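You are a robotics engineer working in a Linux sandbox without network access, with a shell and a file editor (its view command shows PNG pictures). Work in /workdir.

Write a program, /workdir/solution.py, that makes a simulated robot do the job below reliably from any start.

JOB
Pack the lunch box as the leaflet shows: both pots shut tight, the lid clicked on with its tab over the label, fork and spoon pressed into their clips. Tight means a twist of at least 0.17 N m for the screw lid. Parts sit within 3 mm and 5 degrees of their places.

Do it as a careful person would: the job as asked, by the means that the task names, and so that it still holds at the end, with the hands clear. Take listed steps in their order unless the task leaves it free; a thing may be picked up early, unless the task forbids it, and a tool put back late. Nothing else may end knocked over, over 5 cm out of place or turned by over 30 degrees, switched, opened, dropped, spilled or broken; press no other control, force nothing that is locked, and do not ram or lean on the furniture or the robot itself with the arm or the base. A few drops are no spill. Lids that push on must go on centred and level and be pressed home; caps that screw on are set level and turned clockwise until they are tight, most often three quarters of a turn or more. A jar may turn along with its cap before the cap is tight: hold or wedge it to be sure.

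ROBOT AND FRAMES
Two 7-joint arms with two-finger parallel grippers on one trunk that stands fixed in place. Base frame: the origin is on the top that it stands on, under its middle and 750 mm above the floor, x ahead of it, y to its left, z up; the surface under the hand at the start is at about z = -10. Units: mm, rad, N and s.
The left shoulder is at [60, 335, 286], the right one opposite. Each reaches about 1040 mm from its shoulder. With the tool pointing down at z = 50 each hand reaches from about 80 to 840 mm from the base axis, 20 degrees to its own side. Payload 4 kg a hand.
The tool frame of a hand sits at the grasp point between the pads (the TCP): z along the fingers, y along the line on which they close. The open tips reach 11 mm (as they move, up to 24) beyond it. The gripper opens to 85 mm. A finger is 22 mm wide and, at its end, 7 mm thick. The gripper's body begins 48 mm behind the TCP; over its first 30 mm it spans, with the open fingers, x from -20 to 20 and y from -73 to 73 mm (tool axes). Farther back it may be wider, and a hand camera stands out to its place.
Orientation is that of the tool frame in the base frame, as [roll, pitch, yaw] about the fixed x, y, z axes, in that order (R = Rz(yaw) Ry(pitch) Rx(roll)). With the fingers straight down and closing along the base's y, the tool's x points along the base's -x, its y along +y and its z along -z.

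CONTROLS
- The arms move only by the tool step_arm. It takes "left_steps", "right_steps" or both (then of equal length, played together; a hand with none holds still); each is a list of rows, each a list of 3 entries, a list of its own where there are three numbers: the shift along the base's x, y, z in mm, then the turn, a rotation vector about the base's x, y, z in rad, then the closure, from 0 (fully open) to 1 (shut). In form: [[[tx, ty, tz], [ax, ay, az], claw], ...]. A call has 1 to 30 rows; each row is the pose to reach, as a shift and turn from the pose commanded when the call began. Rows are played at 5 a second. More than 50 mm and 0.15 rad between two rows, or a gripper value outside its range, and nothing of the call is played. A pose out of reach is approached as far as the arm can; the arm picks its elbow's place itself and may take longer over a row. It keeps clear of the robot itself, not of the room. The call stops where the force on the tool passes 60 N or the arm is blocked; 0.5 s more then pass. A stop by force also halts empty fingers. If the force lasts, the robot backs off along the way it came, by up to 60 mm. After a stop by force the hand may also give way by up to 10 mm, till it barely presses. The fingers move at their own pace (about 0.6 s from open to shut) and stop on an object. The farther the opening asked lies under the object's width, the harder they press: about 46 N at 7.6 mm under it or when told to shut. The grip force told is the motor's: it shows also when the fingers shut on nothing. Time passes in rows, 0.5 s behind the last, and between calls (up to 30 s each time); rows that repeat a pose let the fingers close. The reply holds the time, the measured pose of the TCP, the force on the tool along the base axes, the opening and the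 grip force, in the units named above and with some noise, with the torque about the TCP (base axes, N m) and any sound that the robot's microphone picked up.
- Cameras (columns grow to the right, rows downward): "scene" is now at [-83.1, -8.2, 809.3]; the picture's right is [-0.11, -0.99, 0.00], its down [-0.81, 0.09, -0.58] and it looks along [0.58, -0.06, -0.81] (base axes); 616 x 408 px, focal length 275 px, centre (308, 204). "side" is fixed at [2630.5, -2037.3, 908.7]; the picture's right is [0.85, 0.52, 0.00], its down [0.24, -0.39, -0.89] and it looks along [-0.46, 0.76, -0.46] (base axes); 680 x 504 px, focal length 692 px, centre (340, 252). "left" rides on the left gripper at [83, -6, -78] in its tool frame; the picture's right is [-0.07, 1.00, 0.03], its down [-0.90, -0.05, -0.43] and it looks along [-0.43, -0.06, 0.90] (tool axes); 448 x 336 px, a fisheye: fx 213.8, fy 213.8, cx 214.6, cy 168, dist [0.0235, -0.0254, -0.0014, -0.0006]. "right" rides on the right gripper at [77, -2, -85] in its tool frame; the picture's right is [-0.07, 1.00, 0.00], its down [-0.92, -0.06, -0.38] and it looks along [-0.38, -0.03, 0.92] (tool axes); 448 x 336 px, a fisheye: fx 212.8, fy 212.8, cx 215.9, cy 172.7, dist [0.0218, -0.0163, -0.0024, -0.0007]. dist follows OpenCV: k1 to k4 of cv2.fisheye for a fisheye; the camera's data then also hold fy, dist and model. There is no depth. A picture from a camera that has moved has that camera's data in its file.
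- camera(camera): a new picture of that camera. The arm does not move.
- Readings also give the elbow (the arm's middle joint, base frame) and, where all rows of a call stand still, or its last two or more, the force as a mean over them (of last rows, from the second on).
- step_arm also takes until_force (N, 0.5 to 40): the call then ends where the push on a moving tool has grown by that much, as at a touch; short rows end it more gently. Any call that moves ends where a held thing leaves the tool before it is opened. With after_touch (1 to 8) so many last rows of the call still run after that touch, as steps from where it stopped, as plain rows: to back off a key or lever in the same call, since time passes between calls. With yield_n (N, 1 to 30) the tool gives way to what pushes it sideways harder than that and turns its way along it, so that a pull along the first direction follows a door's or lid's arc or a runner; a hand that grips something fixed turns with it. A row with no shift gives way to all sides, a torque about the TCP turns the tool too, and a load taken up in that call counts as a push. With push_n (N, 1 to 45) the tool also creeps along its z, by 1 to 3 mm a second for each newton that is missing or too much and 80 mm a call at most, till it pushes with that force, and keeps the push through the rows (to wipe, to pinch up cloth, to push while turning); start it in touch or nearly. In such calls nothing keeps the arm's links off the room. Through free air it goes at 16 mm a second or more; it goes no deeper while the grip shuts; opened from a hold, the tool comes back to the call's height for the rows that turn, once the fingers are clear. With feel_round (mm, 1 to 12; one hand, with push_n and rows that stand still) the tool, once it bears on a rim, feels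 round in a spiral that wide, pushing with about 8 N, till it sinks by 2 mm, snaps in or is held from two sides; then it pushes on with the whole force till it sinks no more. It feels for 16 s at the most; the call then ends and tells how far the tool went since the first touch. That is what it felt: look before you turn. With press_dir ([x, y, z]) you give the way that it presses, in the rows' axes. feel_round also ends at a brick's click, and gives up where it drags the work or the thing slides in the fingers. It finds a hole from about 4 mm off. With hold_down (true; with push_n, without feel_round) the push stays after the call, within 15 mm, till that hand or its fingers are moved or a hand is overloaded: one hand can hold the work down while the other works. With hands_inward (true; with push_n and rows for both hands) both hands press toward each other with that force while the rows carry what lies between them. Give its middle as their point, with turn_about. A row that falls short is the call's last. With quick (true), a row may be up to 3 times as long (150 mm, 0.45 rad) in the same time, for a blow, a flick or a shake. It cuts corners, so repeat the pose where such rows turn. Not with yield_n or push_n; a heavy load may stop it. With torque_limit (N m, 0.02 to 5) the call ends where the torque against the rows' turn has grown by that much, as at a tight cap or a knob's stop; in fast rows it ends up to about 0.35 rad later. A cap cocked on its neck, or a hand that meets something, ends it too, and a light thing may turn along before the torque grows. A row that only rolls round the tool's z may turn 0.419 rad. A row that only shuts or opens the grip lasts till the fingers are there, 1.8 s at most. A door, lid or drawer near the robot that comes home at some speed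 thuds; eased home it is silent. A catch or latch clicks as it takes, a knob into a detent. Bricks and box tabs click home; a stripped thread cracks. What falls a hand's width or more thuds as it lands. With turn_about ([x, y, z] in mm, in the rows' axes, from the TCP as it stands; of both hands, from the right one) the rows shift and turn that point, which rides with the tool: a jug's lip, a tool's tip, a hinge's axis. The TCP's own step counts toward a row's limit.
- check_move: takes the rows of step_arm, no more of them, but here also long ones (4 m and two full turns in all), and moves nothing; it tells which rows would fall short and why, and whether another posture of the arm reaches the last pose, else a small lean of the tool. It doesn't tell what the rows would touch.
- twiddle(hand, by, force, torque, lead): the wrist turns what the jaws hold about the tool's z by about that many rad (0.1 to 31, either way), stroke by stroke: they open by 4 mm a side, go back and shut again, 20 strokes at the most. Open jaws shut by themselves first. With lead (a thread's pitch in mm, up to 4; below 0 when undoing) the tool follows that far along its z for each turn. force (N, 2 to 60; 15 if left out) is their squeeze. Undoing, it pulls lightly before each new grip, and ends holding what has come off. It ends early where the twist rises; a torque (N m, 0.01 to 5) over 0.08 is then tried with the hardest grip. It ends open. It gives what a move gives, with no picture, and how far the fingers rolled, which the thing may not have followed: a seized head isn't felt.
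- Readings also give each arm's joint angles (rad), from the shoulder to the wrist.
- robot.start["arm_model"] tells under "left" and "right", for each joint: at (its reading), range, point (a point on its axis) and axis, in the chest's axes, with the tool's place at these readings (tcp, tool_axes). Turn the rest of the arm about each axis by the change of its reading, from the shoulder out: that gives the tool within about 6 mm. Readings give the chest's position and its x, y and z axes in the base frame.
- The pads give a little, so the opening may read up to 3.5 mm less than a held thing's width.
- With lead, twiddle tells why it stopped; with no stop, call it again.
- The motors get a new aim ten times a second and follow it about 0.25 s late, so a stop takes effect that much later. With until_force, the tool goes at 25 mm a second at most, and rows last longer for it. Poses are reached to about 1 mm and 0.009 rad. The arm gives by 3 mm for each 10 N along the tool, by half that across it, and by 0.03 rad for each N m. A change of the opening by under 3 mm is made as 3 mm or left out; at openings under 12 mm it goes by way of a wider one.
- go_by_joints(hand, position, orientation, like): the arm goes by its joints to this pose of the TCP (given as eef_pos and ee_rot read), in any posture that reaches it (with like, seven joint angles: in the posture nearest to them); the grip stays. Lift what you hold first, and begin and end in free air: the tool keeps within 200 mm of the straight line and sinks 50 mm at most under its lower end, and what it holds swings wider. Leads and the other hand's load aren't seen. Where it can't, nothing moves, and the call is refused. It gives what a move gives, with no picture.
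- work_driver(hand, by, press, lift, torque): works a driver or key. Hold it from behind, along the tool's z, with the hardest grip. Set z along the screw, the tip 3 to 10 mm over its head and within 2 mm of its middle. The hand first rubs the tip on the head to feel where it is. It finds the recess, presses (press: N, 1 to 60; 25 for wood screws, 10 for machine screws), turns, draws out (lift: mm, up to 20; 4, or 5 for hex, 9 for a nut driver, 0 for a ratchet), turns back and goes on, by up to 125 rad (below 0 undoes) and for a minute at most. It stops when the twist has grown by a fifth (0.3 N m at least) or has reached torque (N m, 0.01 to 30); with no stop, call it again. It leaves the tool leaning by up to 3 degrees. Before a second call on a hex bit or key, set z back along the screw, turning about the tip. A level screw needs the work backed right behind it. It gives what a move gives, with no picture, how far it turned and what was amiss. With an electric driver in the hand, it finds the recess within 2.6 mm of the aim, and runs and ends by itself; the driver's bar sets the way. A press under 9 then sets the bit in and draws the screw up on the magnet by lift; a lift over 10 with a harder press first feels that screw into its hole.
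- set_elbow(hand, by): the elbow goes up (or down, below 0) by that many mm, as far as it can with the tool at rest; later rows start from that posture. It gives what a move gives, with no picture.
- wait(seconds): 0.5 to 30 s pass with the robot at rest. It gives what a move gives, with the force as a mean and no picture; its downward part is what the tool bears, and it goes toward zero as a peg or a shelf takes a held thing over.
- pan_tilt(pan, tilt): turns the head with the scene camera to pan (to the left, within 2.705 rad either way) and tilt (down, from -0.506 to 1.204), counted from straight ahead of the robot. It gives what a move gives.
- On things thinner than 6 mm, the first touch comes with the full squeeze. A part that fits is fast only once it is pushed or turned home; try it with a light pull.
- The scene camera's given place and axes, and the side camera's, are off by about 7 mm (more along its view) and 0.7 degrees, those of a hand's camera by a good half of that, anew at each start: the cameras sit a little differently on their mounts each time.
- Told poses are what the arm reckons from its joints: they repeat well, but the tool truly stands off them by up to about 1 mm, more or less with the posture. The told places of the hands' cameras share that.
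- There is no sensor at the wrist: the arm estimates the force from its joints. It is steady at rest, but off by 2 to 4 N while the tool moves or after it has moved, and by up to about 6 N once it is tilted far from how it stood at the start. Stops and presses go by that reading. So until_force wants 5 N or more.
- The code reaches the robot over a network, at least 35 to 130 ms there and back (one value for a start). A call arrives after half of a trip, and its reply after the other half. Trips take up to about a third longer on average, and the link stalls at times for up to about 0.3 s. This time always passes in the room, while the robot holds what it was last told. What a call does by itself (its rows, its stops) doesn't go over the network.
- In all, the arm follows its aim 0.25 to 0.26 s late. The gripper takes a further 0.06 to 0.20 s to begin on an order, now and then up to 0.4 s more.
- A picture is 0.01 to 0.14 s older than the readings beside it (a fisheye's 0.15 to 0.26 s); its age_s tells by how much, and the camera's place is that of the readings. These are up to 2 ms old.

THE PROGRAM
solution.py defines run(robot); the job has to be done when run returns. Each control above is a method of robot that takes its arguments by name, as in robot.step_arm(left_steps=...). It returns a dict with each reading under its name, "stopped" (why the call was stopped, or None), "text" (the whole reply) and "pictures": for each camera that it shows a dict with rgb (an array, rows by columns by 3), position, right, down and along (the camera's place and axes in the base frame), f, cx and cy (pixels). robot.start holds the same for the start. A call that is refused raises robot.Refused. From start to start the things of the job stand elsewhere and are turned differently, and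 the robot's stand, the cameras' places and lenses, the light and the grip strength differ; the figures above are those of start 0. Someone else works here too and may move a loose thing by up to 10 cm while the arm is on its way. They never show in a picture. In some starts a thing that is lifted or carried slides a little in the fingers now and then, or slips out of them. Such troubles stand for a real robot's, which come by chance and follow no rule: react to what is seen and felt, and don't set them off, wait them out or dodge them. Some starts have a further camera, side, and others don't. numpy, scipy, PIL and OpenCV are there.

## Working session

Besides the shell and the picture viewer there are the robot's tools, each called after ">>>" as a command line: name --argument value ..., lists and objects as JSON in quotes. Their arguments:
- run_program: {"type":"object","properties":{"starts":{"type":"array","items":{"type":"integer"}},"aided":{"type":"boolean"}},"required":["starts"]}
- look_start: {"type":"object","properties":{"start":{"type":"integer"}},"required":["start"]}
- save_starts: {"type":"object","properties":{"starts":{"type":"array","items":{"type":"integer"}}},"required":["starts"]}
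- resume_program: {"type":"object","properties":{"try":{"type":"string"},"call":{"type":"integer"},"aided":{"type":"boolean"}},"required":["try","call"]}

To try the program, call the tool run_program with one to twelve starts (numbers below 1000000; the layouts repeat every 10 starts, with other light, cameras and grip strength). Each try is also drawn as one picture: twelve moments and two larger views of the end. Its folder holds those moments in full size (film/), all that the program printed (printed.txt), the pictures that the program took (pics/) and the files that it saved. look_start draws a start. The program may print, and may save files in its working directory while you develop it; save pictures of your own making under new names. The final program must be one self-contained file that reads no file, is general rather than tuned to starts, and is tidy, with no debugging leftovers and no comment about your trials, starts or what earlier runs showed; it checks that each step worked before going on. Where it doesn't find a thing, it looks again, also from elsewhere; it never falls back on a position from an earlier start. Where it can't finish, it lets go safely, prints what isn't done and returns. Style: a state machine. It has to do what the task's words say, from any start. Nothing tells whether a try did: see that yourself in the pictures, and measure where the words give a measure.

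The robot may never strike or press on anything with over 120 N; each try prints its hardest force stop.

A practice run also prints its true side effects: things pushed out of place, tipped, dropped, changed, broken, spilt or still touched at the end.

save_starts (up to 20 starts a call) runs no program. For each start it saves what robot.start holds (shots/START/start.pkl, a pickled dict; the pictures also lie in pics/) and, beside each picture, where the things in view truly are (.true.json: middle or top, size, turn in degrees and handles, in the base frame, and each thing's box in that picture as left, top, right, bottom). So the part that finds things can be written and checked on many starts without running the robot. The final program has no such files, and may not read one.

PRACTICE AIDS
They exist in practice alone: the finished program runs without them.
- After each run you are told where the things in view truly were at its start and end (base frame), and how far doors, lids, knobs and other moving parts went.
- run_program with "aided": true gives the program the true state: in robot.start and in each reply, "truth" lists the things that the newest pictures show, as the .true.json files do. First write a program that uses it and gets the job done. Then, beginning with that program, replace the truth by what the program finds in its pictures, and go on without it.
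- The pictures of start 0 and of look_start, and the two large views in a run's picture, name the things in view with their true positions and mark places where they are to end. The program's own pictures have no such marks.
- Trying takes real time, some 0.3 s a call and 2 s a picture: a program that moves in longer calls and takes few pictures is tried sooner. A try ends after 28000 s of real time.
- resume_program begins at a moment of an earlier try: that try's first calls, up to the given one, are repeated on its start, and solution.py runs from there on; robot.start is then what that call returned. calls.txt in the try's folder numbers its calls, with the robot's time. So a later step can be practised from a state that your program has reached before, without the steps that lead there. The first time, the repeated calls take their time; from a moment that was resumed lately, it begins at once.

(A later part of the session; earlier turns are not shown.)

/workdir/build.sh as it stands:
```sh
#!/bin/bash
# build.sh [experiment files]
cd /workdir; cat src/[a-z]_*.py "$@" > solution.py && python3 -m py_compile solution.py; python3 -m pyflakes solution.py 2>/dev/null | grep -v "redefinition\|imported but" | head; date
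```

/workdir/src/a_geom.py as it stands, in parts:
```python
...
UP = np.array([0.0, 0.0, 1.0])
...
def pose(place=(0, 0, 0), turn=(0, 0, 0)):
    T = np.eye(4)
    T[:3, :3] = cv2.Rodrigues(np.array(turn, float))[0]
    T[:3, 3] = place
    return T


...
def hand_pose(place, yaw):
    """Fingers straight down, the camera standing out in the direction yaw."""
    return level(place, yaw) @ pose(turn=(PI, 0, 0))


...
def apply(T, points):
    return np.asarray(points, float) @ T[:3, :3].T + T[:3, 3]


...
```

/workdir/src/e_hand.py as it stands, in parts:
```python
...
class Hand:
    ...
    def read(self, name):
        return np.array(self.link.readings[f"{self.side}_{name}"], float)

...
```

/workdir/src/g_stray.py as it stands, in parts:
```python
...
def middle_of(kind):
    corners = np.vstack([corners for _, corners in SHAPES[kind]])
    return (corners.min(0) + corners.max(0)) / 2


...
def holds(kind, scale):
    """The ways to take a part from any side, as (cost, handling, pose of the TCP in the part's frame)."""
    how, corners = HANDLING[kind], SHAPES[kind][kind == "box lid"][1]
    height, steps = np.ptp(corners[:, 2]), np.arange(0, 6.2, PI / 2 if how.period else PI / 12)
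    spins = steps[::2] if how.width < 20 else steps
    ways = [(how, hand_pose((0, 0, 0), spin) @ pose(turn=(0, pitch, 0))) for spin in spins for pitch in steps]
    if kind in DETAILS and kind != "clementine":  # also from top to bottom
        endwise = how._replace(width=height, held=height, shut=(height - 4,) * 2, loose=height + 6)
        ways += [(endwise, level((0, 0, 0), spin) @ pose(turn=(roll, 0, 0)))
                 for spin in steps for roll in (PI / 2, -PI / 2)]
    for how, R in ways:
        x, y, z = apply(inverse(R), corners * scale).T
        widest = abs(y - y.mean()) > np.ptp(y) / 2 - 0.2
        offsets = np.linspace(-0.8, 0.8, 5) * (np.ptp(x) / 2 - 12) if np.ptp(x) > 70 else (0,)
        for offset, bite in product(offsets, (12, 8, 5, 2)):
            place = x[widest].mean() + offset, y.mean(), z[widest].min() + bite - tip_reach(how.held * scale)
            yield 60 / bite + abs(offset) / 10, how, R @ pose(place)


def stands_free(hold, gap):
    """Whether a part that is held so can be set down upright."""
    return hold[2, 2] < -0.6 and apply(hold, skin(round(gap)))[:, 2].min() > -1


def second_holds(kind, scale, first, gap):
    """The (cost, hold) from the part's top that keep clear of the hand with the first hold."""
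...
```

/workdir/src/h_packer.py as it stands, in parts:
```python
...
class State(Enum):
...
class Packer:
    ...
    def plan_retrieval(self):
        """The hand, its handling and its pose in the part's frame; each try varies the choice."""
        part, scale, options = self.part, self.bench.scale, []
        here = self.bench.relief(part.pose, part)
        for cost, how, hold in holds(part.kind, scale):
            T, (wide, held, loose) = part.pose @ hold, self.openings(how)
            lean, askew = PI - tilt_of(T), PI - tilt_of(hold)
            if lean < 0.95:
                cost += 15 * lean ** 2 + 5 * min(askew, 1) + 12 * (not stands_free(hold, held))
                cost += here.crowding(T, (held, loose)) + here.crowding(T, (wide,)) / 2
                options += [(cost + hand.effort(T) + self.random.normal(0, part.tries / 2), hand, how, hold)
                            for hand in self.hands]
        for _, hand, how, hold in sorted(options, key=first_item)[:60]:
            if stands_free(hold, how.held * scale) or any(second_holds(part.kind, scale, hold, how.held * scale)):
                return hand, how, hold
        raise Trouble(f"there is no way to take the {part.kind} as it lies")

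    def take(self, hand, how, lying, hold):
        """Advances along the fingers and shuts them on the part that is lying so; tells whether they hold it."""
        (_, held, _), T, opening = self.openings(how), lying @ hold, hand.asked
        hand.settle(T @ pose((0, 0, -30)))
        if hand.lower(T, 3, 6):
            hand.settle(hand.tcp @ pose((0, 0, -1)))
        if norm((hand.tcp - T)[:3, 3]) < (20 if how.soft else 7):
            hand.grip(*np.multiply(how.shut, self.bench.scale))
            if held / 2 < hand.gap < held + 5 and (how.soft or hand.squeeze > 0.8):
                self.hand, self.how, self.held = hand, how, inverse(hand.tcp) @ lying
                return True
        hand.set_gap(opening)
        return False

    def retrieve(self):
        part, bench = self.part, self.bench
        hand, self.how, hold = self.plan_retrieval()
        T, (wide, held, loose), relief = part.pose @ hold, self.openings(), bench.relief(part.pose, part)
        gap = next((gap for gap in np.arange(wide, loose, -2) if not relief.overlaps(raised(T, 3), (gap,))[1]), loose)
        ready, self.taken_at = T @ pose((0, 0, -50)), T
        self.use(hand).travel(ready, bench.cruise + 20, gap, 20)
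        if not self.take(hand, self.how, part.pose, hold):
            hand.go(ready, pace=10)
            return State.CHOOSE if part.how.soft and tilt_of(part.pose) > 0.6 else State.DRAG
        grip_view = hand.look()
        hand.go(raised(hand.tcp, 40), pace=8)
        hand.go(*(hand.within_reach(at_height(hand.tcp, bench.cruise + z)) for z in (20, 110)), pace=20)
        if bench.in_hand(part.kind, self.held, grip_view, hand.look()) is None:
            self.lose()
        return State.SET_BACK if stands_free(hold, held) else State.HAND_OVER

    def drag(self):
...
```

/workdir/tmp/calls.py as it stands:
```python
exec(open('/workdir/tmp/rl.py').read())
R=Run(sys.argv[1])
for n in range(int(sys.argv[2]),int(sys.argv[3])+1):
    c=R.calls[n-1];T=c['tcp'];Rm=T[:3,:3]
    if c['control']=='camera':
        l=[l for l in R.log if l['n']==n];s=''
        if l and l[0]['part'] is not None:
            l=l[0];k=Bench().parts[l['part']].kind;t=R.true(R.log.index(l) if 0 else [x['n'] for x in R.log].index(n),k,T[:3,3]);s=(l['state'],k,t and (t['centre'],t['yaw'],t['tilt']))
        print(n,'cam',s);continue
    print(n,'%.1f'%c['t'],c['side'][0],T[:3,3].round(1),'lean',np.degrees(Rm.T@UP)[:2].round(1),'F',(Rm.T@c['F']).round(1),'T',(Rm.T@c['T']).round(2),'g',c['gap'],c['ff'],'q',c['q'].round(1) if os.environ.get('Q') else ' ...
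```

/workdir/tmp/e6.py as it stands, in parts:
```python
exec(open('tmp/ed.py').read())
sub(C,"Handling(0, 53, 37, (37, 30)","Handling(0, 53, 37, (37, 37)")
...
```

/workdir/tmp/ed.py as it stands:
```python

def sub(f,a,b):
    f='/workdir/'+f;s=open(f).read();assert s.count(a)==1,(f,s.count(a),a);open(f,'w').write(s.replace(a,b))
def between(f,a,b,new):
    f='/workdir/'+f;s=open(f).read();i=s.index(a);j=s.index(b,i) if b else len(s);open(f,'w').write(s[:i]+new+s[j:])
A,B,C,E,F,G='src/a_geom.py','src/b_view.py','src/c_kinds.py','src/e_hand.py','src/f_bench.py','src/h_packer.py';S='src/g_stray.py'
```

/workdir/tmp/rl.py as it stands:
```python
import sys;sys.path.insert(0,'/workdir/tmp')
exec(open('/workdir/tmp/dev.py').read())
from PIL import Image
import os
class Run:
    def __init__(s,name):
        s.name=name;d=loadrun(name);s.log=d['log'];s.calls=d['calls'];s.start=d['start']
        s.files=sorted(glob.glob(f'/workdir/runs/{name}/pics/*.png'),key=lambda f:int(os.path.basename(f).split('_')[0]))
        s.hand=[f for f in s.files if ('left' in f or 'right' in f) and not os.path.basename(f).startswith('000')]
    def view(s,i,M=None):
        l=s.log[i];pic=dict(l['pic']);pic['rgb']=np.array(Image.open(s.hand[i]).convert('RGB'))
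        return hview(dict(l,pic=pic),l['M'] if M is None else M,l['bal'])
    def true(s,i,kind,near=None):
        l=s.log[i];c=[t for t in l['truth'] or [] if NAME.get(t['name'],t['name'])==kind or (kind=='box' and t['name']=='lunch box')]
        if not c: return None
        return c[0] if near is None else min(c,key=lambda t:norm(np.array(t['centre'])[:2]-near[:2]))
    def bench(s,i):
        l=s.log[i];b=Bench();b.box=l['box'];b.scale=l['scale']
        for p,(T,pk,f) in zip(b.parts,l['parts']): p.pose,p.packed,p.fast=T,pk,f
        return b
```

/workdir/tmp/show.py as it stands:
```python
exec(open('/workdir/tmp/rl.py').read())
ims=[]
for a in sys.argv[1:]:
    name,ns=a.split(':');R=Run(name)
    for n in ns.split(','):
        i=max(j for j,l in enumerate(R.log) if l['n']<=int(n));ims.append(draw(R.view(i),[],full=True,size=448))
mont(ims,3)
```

>>> resume_program --try "036_start80" --call 487 --aided true

```text
start 80: the program ran to its end; ended at 1354 s after 293 calls; force stops 0; side effects: none; picture: runs/039_start80/film.png
truly, at the start (base frame, mm): long divider middle [362.0, -115.0, 21.0], turned -71.0 degrees; short divider middle [607.0, -219.0, 21.0], turned 76.0 degrees; short divider middle [596.0, -10.0, 21.0], turned -85.0 degrees; dip pot middle [364.0, 30.0, 19.0], turned 94.0 degrees; raisin pot middle [422.0, 194.0, 19.0], turned -100.0 degrees; baking cup middle [517.0, 42.0, 13.0], turned 94.0 degrees; mini quiche middle [580.0, 109.0, 15.0], turned -102.0 degrees; baking cup middle [511.0, 125.0, 13.0], turned 94.0 degrees; mini quiche middle [368.0, 103.0, 15.0], turned -149.0 degrees; clementine middle [483.0, 206.0, 21.0], turned 29.0 degrees; ice pack middle [349.0, 205.0, 14.0], turned -12.0 degrees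; snap lid middle [422.0, 49.0, 7.0], turned -153.0 degrees; screw lid middle [438.0, 110.0, 7.0], turned 60.0 degrees; lunch box lid middle [460.0, -374.0, 16.0], turned -86.0 degrees; lunch fork middle [574.0, -383.0, 13.0], turned -76.0 degrees; lunch spoon middle [628.0, -373.0, 13.0], turned 94.0 degrees
truly, at the end (base frame, mm): long divider middle [486.0, -127.0, 25.0], turned -87.0 degrees; short divider middle [484.0, -92.0, 25.0], turned 3.0 degrees; short divider middle [488.0, -162.0, 25.0], turned -177.0 degrees; baking cup middle [517.0, 42.0, 13.0], turned 94.0 degrees; mini quiche middle [580.0, 109.0, 15.0], turned -102.0 degrees; baking cup middle [516.0, -34.0, 30.0], turned 14.0 degrees; mini quiche middle [368.0, 103.0, 15.0], turned -149.0 degrees; clementine middle [483.0, 206.0, 21.0], turned 29.0 degrees; ice pack middle [349.0, 205.0, 14.0], turned -12.0 degrees; snap lid middle [454.0, -201.0, 38.0], turned 146.0 degrees; screw lid middle [526.0, -196.0, 38.0], turned -16.0 degrees; lunch box lid middle [460.0, -373.0, 16.0], turned -86.0 degrees; lunch fork middle [574.0, -383.0, 13.0], turned -76.0 degrees; lunch spoon middle [628.0, -373.0, 13.0], turned 94.0 degrees
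[48] RETRIEVE: the baking cup has slipped from the fingers
[95] RETRIEVE: the baking cup has slipped from the fingers
[143] RETRIEVE: the baking cup has slipped from the fingers
[192] RETRIEVE: the baking cup has slipped from the fingers
[242] RETRIEVE: the baking cup has slipped from the fingers
[292] RETRIEVE: the baking cup has slipped from the fingers
[293] Not done: baking cup, baking cup, quiche, quiche, ice pack, clementine, box lid, fork, spoon
```

```bash
cd /workdir && cat runs/039_start80/trace.txt | cut -c1-170
```

```text
  17  778.6 take_stock [('baking cup', '')]
  17  778.6 == SEARCH baking cup
  33  813.3 @ found baking cup [ 92. -37.  27.] axis [-1.  -0.1  0.2] true-est [-12.5  -1.5  -7.8] yaw 0.0 tilt 80 astray
  33  813.3 search left m 83 21 41 42 42 41 29 30 22 30 31 50 49
  48  843.6    in hand SLID 0.36 [-0.2  1.3  2.4  0.  -1.2  0.1] 0.00 [-1.  -0.1  0.6  0.  -3.4  0. ] true-est [-26.4  -8.7 166.9] yaw 0.0 tilt 80 gap 37.1
  48  843.6 >>> RETRIEVE: the baking cup has slipped from the fingers
  48  843.6 recover right 
  65  874.0 take_stock [('baking cup', '')]
  65  874.0 == SEARCH baking cup
  81  908.5 @ found baking cup [ 92. -36.  26.] axis [-1.  -0.   0.2] true-est [-12.2  -0.2  -7.7] yaw 0.0 tilt 80 astray
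  81  908.5 search left m 84 30 44 44 43 40 23 30 23 34 30 49 52
  95  938.6    in hand SLID 0.43 [-1.  -0.   1.9  0.  -1.5  0.1] 0.00 [ 0.9 -0.5  0.   0.   0.1  0. ] true-est [-26.7 -25.  162.8] yaw 0.0 tilt 80 gap 37.1
  95  938.6 >>> RETRIEVE: the baking cup has slipped from the fingers
  95  938.6 recover right 
 113  975.0 take_stock [('baking cup', '')]
 113  975.0 == SEARCH baking cup
 130 1015.3 @ found baking cup [ 92. -36.  26.] axis [-1.  -0.   0.2] true-est [-12.2   0.1  -7.7] yaw 0.0 tilt 80 astray
 130 1015.3 search left m 83 24 41 42 42 40 24 29 23 32 29 51 50
 143 1041.6    in hand SLID 0.45 [-0.8  0.3  1.5  0.  -1.2  0.1] 0.00 [-0.  -1.2 -2.6  0.   1.6  0. ] true-est [-27.1 -22.2 163.1] yaw 0.0 tilt 80 gap 37.1
 143 1041.6 >>> RETRIEVE: the baking cup has slipped from the fingers
 143 1041.6 recover left 
 163 1084.0 take_stock [('baking cup', '')]
 163 1084.0 == SEARCH baking cup
 179 1119.7 @ found baking cup [ 92. -36.  27.] axis [-1.  -0.   0.2] true-est [-12.2  -0.8  -8.2] yaw 0.0 tilt 80 astray
 179 1119.7 search right m 83 25 45 39 89 47 29 38 19 39 37 48 39
 192 1144.5    in hand SLID 0.47 [-0.5  0.5  1.8  0.  -0.9  0.1] 0.00 [ 0.3  0.   1.2  0.  -1.9 -0. ] true-est [-27.1 -32.7 159.8] yaw 0.0 tilt 80 gap 37.1
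 192 1144.5 >>> RETRIEVE: the baking cup has slipped from the fingers
 192 1144.5 recover right 
 210 1179.8 take_stock [('baking cup', '')]
 210 1179.8 == SEARCH baking cup
 226 1215.7 @ found baking cup [ 92. -37.  27.] axis [-1.  -0.   0.2] true-est [-12.2  -0.1  -8. ] yaw 0.0 tilt 80 astray
 226 1215.7 search left m 83 28 43 43 44 39 25 37 26 30 32 47 50
 242 1248.9    in hand SLID 0.30 [ 0.3  1.4  2.1  0.  -1.   0.1] 0.00 [ 1.5 -0.4  5.   0.  -7.9  0.1] true-est [-25.2   4.5 169.1] yaw 0.0 tilt 85 gap 37.1
 242 1248.9 >>> RETRIEVE: the baking cup has slipped from the fingers
 242 1248.9 recover right 
 260 1282.1 take_stock [('baking cup', '')]
 260 1282.1 == SEARCH baking cup
 278 1326.2 @ found baking cup [ 93. -35.  27.] axis [-1.   0.   0.1] true-est [-12.8   0.8  -8.3] yaw 0.0 tilt 85 astray
 278 1326.2 search left m 85 19 37 37 38 42 24 36 26 33 43 43 40
 292 1348.6    in hand SLID 0.95 [-0.6 -0.  -0.3  0.   0.6 -0. ] 0.14 [ 0.5  0.   0.3  0.   0.5 -0. ] true-est [ -1.1  34.3 159.4] yaw 0.0 tilt 85 gap 37.1
 292 1348.6 >>> RETRIEVE: the baking cup has slipped from the fingers
 293 1353.5 >>> Not done: baking cup, baking cup, quiche, quiche, ice pack, clementine, box lid, fork, spoon
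 293 1353.5 finish left 
```

```bash
cd /workdir && python tmp/show.py 039_start80:45,92,140,189,239,289; python tmp/calls.py 039_start80 41 47 | cut -c1-120; python tmp/calls.py 039_start80 285 290 | cut -c1-120; cat exp/rim.py | head -40
```

```text
41 835.6 r [513.1 -47.9  61.6] lean [5.  3.4] F [ 0.6 -2.8 -0. ] T [-0.4  -0.04 -0.1 ] g 47.4 0.4 q  n 10 6 row 9 (right
42 836.8 r [513.3 -47.8  61.5] lean [5.  3.3] F [ 0.8 -2.8 -0.3] T [-0.36 -0.06 -0.08] g 47.4 0.3 q  n 6 6 row 4 (right 
43 837.6 r [513.3 -47.8  62.3] lean [5.1 3.4] F [ 1.  -2.9  1.2] T [-0.43 -0.06 -0.04] g 47.4 0.1 q  n 1  
44 838.9 r [513.3 -47.9  62.3] lean [5.1 3.4] F [ 1.  -2.8  1. ] T [-0.42 -0.06 -0.04] g 37.1 0.0 q  n 3  
45 cam ('retrieve', 'baking cup', ([515.0, -36.0, 28.0], 30.0, 79))
46 841.3 r [513.4 -48.1 102.6] lean [5.1 3.5] F [ 0.1 -2.7  1.6] T [-0.31  0.02  0.07] g 37.1 0.0 q  n 7  
47 843.6 r [512.7 -48.1 223.3] lean [5.1 3.5] F [ 0.3 -1.4  0.6] T [-0.11  0.1   0.07] g 37.1 0.0 q  n 9  
285 1341.0 l [507.3 -39.2  69.6] lean [  4.8 -12. ] F [-1.2 -1.8  0.6] T [-0.3   0.12 -0.33] g 47.4 0.1 q  n 1  
286 1341.8 l [506.9 -39.1  70.6] lean [  4.8 -12. ] F [-1.9 -0.6  0.2] T [-0.21  0.18 -0.3 ] g 47.4 0.1 q  n 1  
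287 1342.5 l [508.4 -39.2  70.3] lean [  4.8 -12. ] F [-2.  -1.5  0.3] T [-0.36  0.32 -0.41] g 47.4 0.0 q  n 1  
288 1343.9 l [508.4 -39.3  70.3] lean [  4.8 -12. ] F [-1.5 -1.5  0.1] T [-0.43  0.27 -0.28] g 37.1 0.1 q  n 3  
289 cam ('retrieve', 'baking cup', ([516.0, -34.0, 30.0], 14.0, 85))
290 1346.2 l [508.2 -39.5 110.2] lean [  4.8 -12. ] F [-1.1 -1.2  1.1] T [-0.28 -0.16 -0.29] g 37.1 0.1 q  n 7  

_fl=Packer.find_label
def find_label(self):
    self.state='find_label';b=self.bench;h=self.hand
    for y,z in ((0,FLOOR),(73.5,RIM),(-73.5,RIM)):
        T=min([b.box@hand_pose((0,y*b.scale,z*b.scale+tip_reach(0)),a) for a in (PI/2,-PI/2)],key=h.effort)
        h.travel(raised(T,8),b.cruise,0);h.touch(raised(T,-8));h.ease_off(8)
    return _fl(self)
Packer.find_label=find_label
```

View /workdir/tmp/m.png

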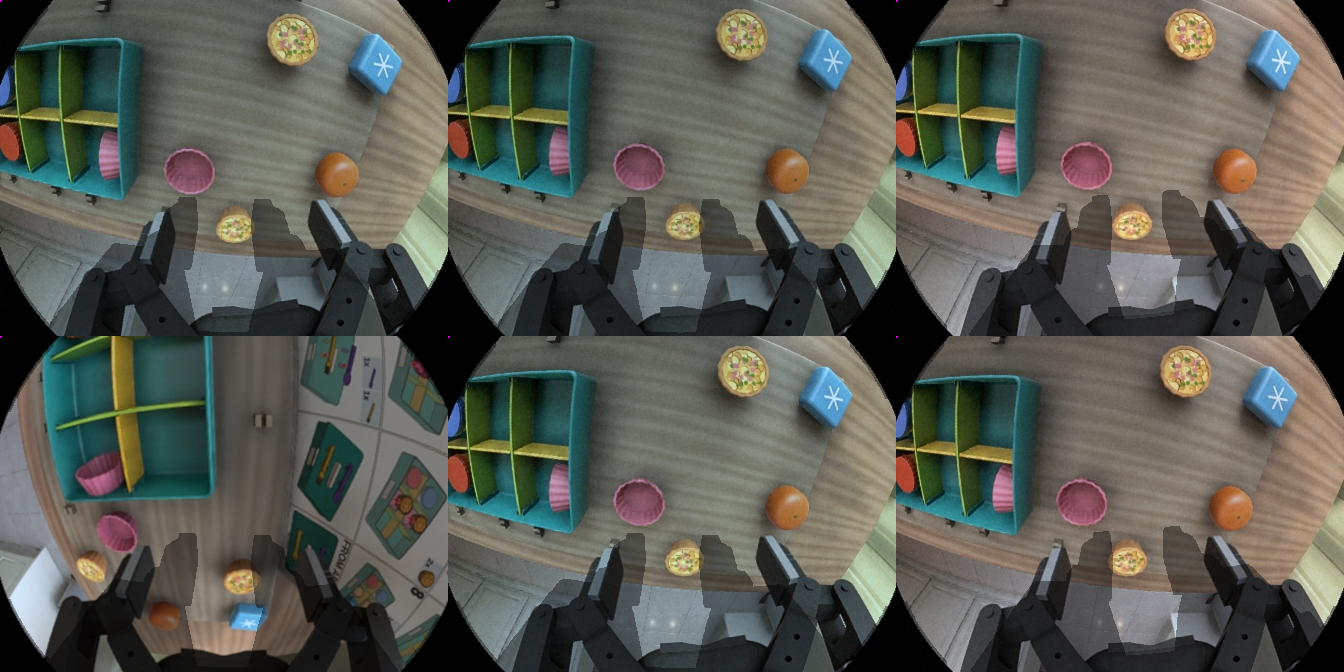

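```bash
cd /workdir && cat > tmp/e7.py <<'EOF'
exec(open('tmp/ed.py').read())
sub(S,'''    ways = [(how, hand_pose((0, 0, 0), spin) @ pose(turn=(0, pitch, 0))) for spin in spins for pitch in steps]
''','''    sideways = how._replace(held=3, shut=(0, 0)) if how.soft else how  # a soft wall is pinched flat
    ways = [(sideways if abs(np.sin(pitch)) > 0.8 else how, hand_pose((0, 0, 0), spin) @ pose(turn=(0, pitch, 0)))
            for spin in spins for pitch in steps]
''')
sub(G,'''            if held / 2 < hand.gap < held + 5 and (how.soft or hand.squeeze > 0.8):''','''            if how.soft or (held / 2 < hand.gap < held + 5 and hand.squeeze > 0.8):''')
sub(G,'''            if stands_free(hold, how.held * scale) or any(second_holds(part.kind, scale, hold, how.held * scale)):
''','''            gap = how.held * scale
            if how.soft or stands_free(hold, gap) or any(second_holds(part.kind, scale, hold, gap)):
''')
sub(G,'''        return State.SET_BACK if stands_free(hold, held) else State.HAND_OVER
''','''        if self.how.soft and self.how is not part.how:  # set down half upright, it rights itself
            middle = apply(self.held, middle_of(part.kind))
            self.held = pose(middle, 0.8 * np.cross(UP, self.held[:3, 2])) @ pose(-middle) @ self.held
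            return State.SET_BACK
        return State.SET_BACK if stands_free(hold, held) else State.HAND_OVER
''')
EOF
python tmp/e7.py && echo "Packer.MOST_TRIES=4" >> exp/resume.py && ./build.sh exp/log.py exp/resume.py && python -c "import solution"; ls runs/039_start80/pics | head -8
```

```text
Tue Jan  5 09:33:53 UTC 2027
537_right.json
537_right.png
539_right.json
539_right.png
541_right.json
541_right.png
543_right.json
543_right.png
```

>>> resume_program --try "036_start80" --call 487 --aided true

```text
start 80: the program ran to its end; ended at 1068 s after 158 calls; force stops 0; side effects: lb cup2 was dropped, not set down; picture: runs/040_start80/film.png
truly, at the start (base frame, mm): long divider middle [362.0, -115.0, 21.0], turned -71.0 degrees; short divider middle [607.0, -219.0, 21.0], turned 76.0 degrees; short divider middle [596.0, -10.0, 21.0], turned -85.0 degrees; dip pot middle [364.0, 30.0, 19.0], turned 94.0 degrees; raisin pot middle [422.0, 194.0, 19.0], turned -100.0 degrees; baking cup middle [517.0, 42.0, 13.0], turned 94.0 degrees; mini quiche middle [580.0, 109.0, 15.0], turned -102.0 degrees; baking cup middle [511.0, 125.0, 13.0], turned 94.0 degrees; mini quiche middle [368.0, 103.0, 15.0], turned -149.0 degrees; clementine middle [483.0, 206.0, 21.0], turned 29.0 degrees; ice pack middle [349.0, 205.0, 14.0], turned -12.0 degrees; snap lid middle [422.0, 49.0, 7.0], turned -153.0 degrees; screw lid middle [438.0, 110.0, 7.0], turned 60.0 degrees; lunch box lid middle [460.0, -374.0, 16.0], turned -86.0 degrees; lunch fork middle [574.0, -383.0, 13.0], turned -76.0 degrees; lunch spoon middle [628.0, -373.0, 13.0], turned 94.0 degrees
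truly, at the end (base frame, mm): long divider middle [473.0, -123.0, 25.0], turned -80.0 degrees; short divider middle [468.0, -88.0, 25.0], turned 10.0 degrees; short divider middle [479.0, -157.0, 25.0], turned -170.0 degrees; dip pot middle [449.0, -200.0, 23.0], turned 99.0 degrees; raisin pot middle [520.0, -188.0, 23.0], turned -58.0 degrees; baking cup middle [517.0, 42.0, 13.0], turned 94.0 degrees; mini quiche middle [580.0, 109.0, 15.0], turned -102.0 degrees; baking cup middle [424.0, 57.0, 13.0], turned 52.0 degrees; mini quiche middle [365.0, 104.0, 15.0], turned -148.0 degrees; clementine middle [483.0, 206.0, 21.0], turned 29.0 degrees; ice pack middle [349.0, 205.0, 14.0], turned -12.0 degrees; snap lid middle [449.0, -200.0, 38.0], turned 153.0 degrees; screw lid middle [520.0, -188.0, 38.0], turned -10.0 degrees; lunch box lid middle [460.0, -373.0, 16.0], turned -86.0 degrees; lunch fork middle [574.0, -383.0, 13.0], turned -76.0 degrees; lunch spoon middle [628.0, -373.0, 13.0], turned 94.0 degrees
[138] RETRIEVE: the baking cup has slipped from the fingers
[158] Not done: baking cup, baking cup, quiche, quiche, ice pack, clementine, box lid, fork, spoon
```

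```bash
cd /workdir && cat runs/040_start80/trace.txt | cut -c1-170;  python tmp/calls.py 040_start80 40 60 | cut -c1-120
```

```text
  17  778.7 take_stock [('baking cup', '')]
  17  778.7 == SEARCH baking cup
  33  815.5 @ found baking cup [ 92. -37.  27.] axis [-1.  -0.1  0.2] true-est [-12.4  -1.5  -7.7] yaw 0.0 tilt 80 astray
  33  815.5 search left m 81 94 39 81 23 42 42 42 42 30 29 21 31
  43  834.5    ! stopped in row 5 (left hand): the held thing left the tool; the commanded pose is now the measured one 
  46  838.2    in hand 0.23 [-4.1 -0.2 -2.3  0.  -3.5  0. ] 0.05 [ 5.9  0.   2.7  0.   5.  -0. ] true-est [ 22.8  21.3 165.3] yaw 0.0 tilt 81 gap 0.0
  46  838.2 retrieve left m 22 5
  54  852.9 set_back left 
  54  852.9 == SEARCH baking cup
  87  913.0 @ found baking cup [ 92. -36.  26.] axis [-1.  -0.1  0.1] true-est [-12.2  -1.9  -7.7] yaw 0.0 tilt 81 astray
  87  913.0 search left m 0 41 47 52 96 95 52 38 33 46 47 47 52
 104  945.6    in hand 0.18 [-3.  -0.  -1.4  0.  -3.3  0. ] 0.25 [  2.3  -4.5 -10.6   0.    4.1  -0.1] true-est [  1.5 -24.2  -5.3] yaw 0.0 tilt 92 gap 1.6
 104  945.6 retrieve right m 18 25
 111  960.4 set_back right 
 111  960.4 == SEARCH baking cup
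 127  986.2 @ found baking cup [225.  57.  23.] axis [-0.5 -0.7  0.5] true-est [-7.5 -8.7 -3.4] yaw 0.0 tilt 59 astray
 127  986.2 search right m 1 44 45 45 47 44 43 98 34 25 31 36 48
 138 1014.5    in hand SLID 0.07 [ 3.7  0.3  4.9  0.   1.2 -0. ] 0.00 [ 0.7 -0.1  2.2  0.   0.2  0. ] true-est [7.3 0.7 3.7] yaw 0.0 tilt 68 gap 36.8
 138 1014.5 >>> RETRIEVE: the baking cup has slipped from the fingers
 138 1014.5 recover right 
 156 1052.2 take_stock [('baking cup', 'true-est [0. 1. 1.] yaw 0.0 tilt 0')]
 156 1052.2 == FINISH baking cup
 158 1067.5 >>> Not done: baking cup, baking cup, quiche, quiche, ice pack, clementine, box lid, fork, spoon
 158 1067.5 finish left 
40 831.2 l [511.1 -49.2  63.4] lean [-5.  -6.4] F [ 0.7 -2.8 -0. ] T [-0.31 -0.26 -0.41] g 47.4 0.1 q  n 1  
41 832.8 l [511.1 -49.5  63.5] lean [-5.  -6.4] F [ 0.2 -2.3  0.1] T [-0.2  -0.16 -0.36] g 0.0 30.7 q  n 3  
42 cam ('retrieve', 'baking cup', ([512.0, -33.0, 25.0], 16.0, 89))
43 834.5 l [510.8 -49.1  89.1] lean [-5.  -6.5] F [ 0.5 -2.1  0.5] T [-0.33 -0.33 -0.13] g 0.0 30.9 q  n 7 row 5 (left h
44 835.8 l [511.2 -49.4 103.9] lean [-5.  -6.4] F [-0.2 -1.7  0.3] T [-0.22 -0.1  -0.31] g 0.0 31.2 q  n 4  
45 838.2 l [511.  -49.4 223.8] lean [-5.  -6.4] F [ 1.2 -1.5 -0. ] T [-0.13 -0.32 -0.05] g 0.0 30.9 q  n 9  
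46 cam ('retrieve', 'baking cup', ([510.0, -33.0, 29.0], 29.0, 81))
47 842.7 l [508.7 134.9  68.4] lean [29.3 -0.1] F [-0.1 -0.6  1.1] T [ 0.11 -0.07 -0.4 ] g 0.0 30.8 q  n 15  
48 843.5 l [507.5 133.6  69.8] lean [29.3 -0.2] F [-0.7 -1.3  1.9] T [-0.01 -0.08 -0.31] g 0.0 31.0 q  n 1  
49 844.2 l [508.5 134.2  68.9] lean [29.1  0.3] F [ 0.4 -1.6  1.6] T [-0.07 -0.26 -0.43] g 0.0 31.0 q  n 1  
50 845.0 l [508.7 134.7  69.5] lean [29.6  0. ] F [-0.5 -1.3  1.8] T [-0.03  0.01 -0.44] g 0.0 31.1 q  n 1  
51 847.9 l [507.8 134.6  45.7] lean [29.4  0. ] F [ 0.6 -0.8  0.7] T [ 0.08 -0.19 -0.49] g 0.0 30.9 q  n 12 6  
52 849.6 l [507.7 134.7  45.9] lean [29.3  0. ] F [-0.5 -0.7  0.1] T [ 0.07  0.08 -0.49] g 47.7 0.1 q  n 3  
53 851.4 l [507.9 134.2  70.9] lean [29.3  0. ] F [ 0.4 -1.4  2. ] T [-0.05 -0.29 -0.39] g 47.7 0.0 q  n 6  
54 852.9 l [508.3 134.  114.1] lean [29.3 -0. ] F [ 1.7 -1.2  1.7] T [ 0.02 -0.07 -0.2 ] g 47.7 0.0 q  n 5  
55 857.1 l [511.6 125.1 126.7] lean [-0.4  0. ] F [-0.5  1.2  2.4] T [-0.07 -0.06 -0.16] g 85.1 0.0 q  n 16  
56 cam ('search', 'baking cup', ([517.0, 42.0, 13.0], 94.0, 0))
57 860.5 l [510.7 125.8 126.1] lean [-0.   0.1] F [-1.4 -1.  -0.3] T [-0.17  0.11 -0.29] g 85.1 0.1 q  n 12  
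58 cam ('search', 'baking cup', ([517.0, 42.0, 13.0], 94.0, 0))
59 864.0 l [510.1 125.2 125.9] lean [ 0.2 -0.2] F [-0.1 -0.3  1.8] T [ 0.26  0.25 -0.12] g 85.1 0.3 q  n 13  
60 cam ('search', 'baking cup', ([517.0, 42.0, 13.0], 94.0, 0))
```

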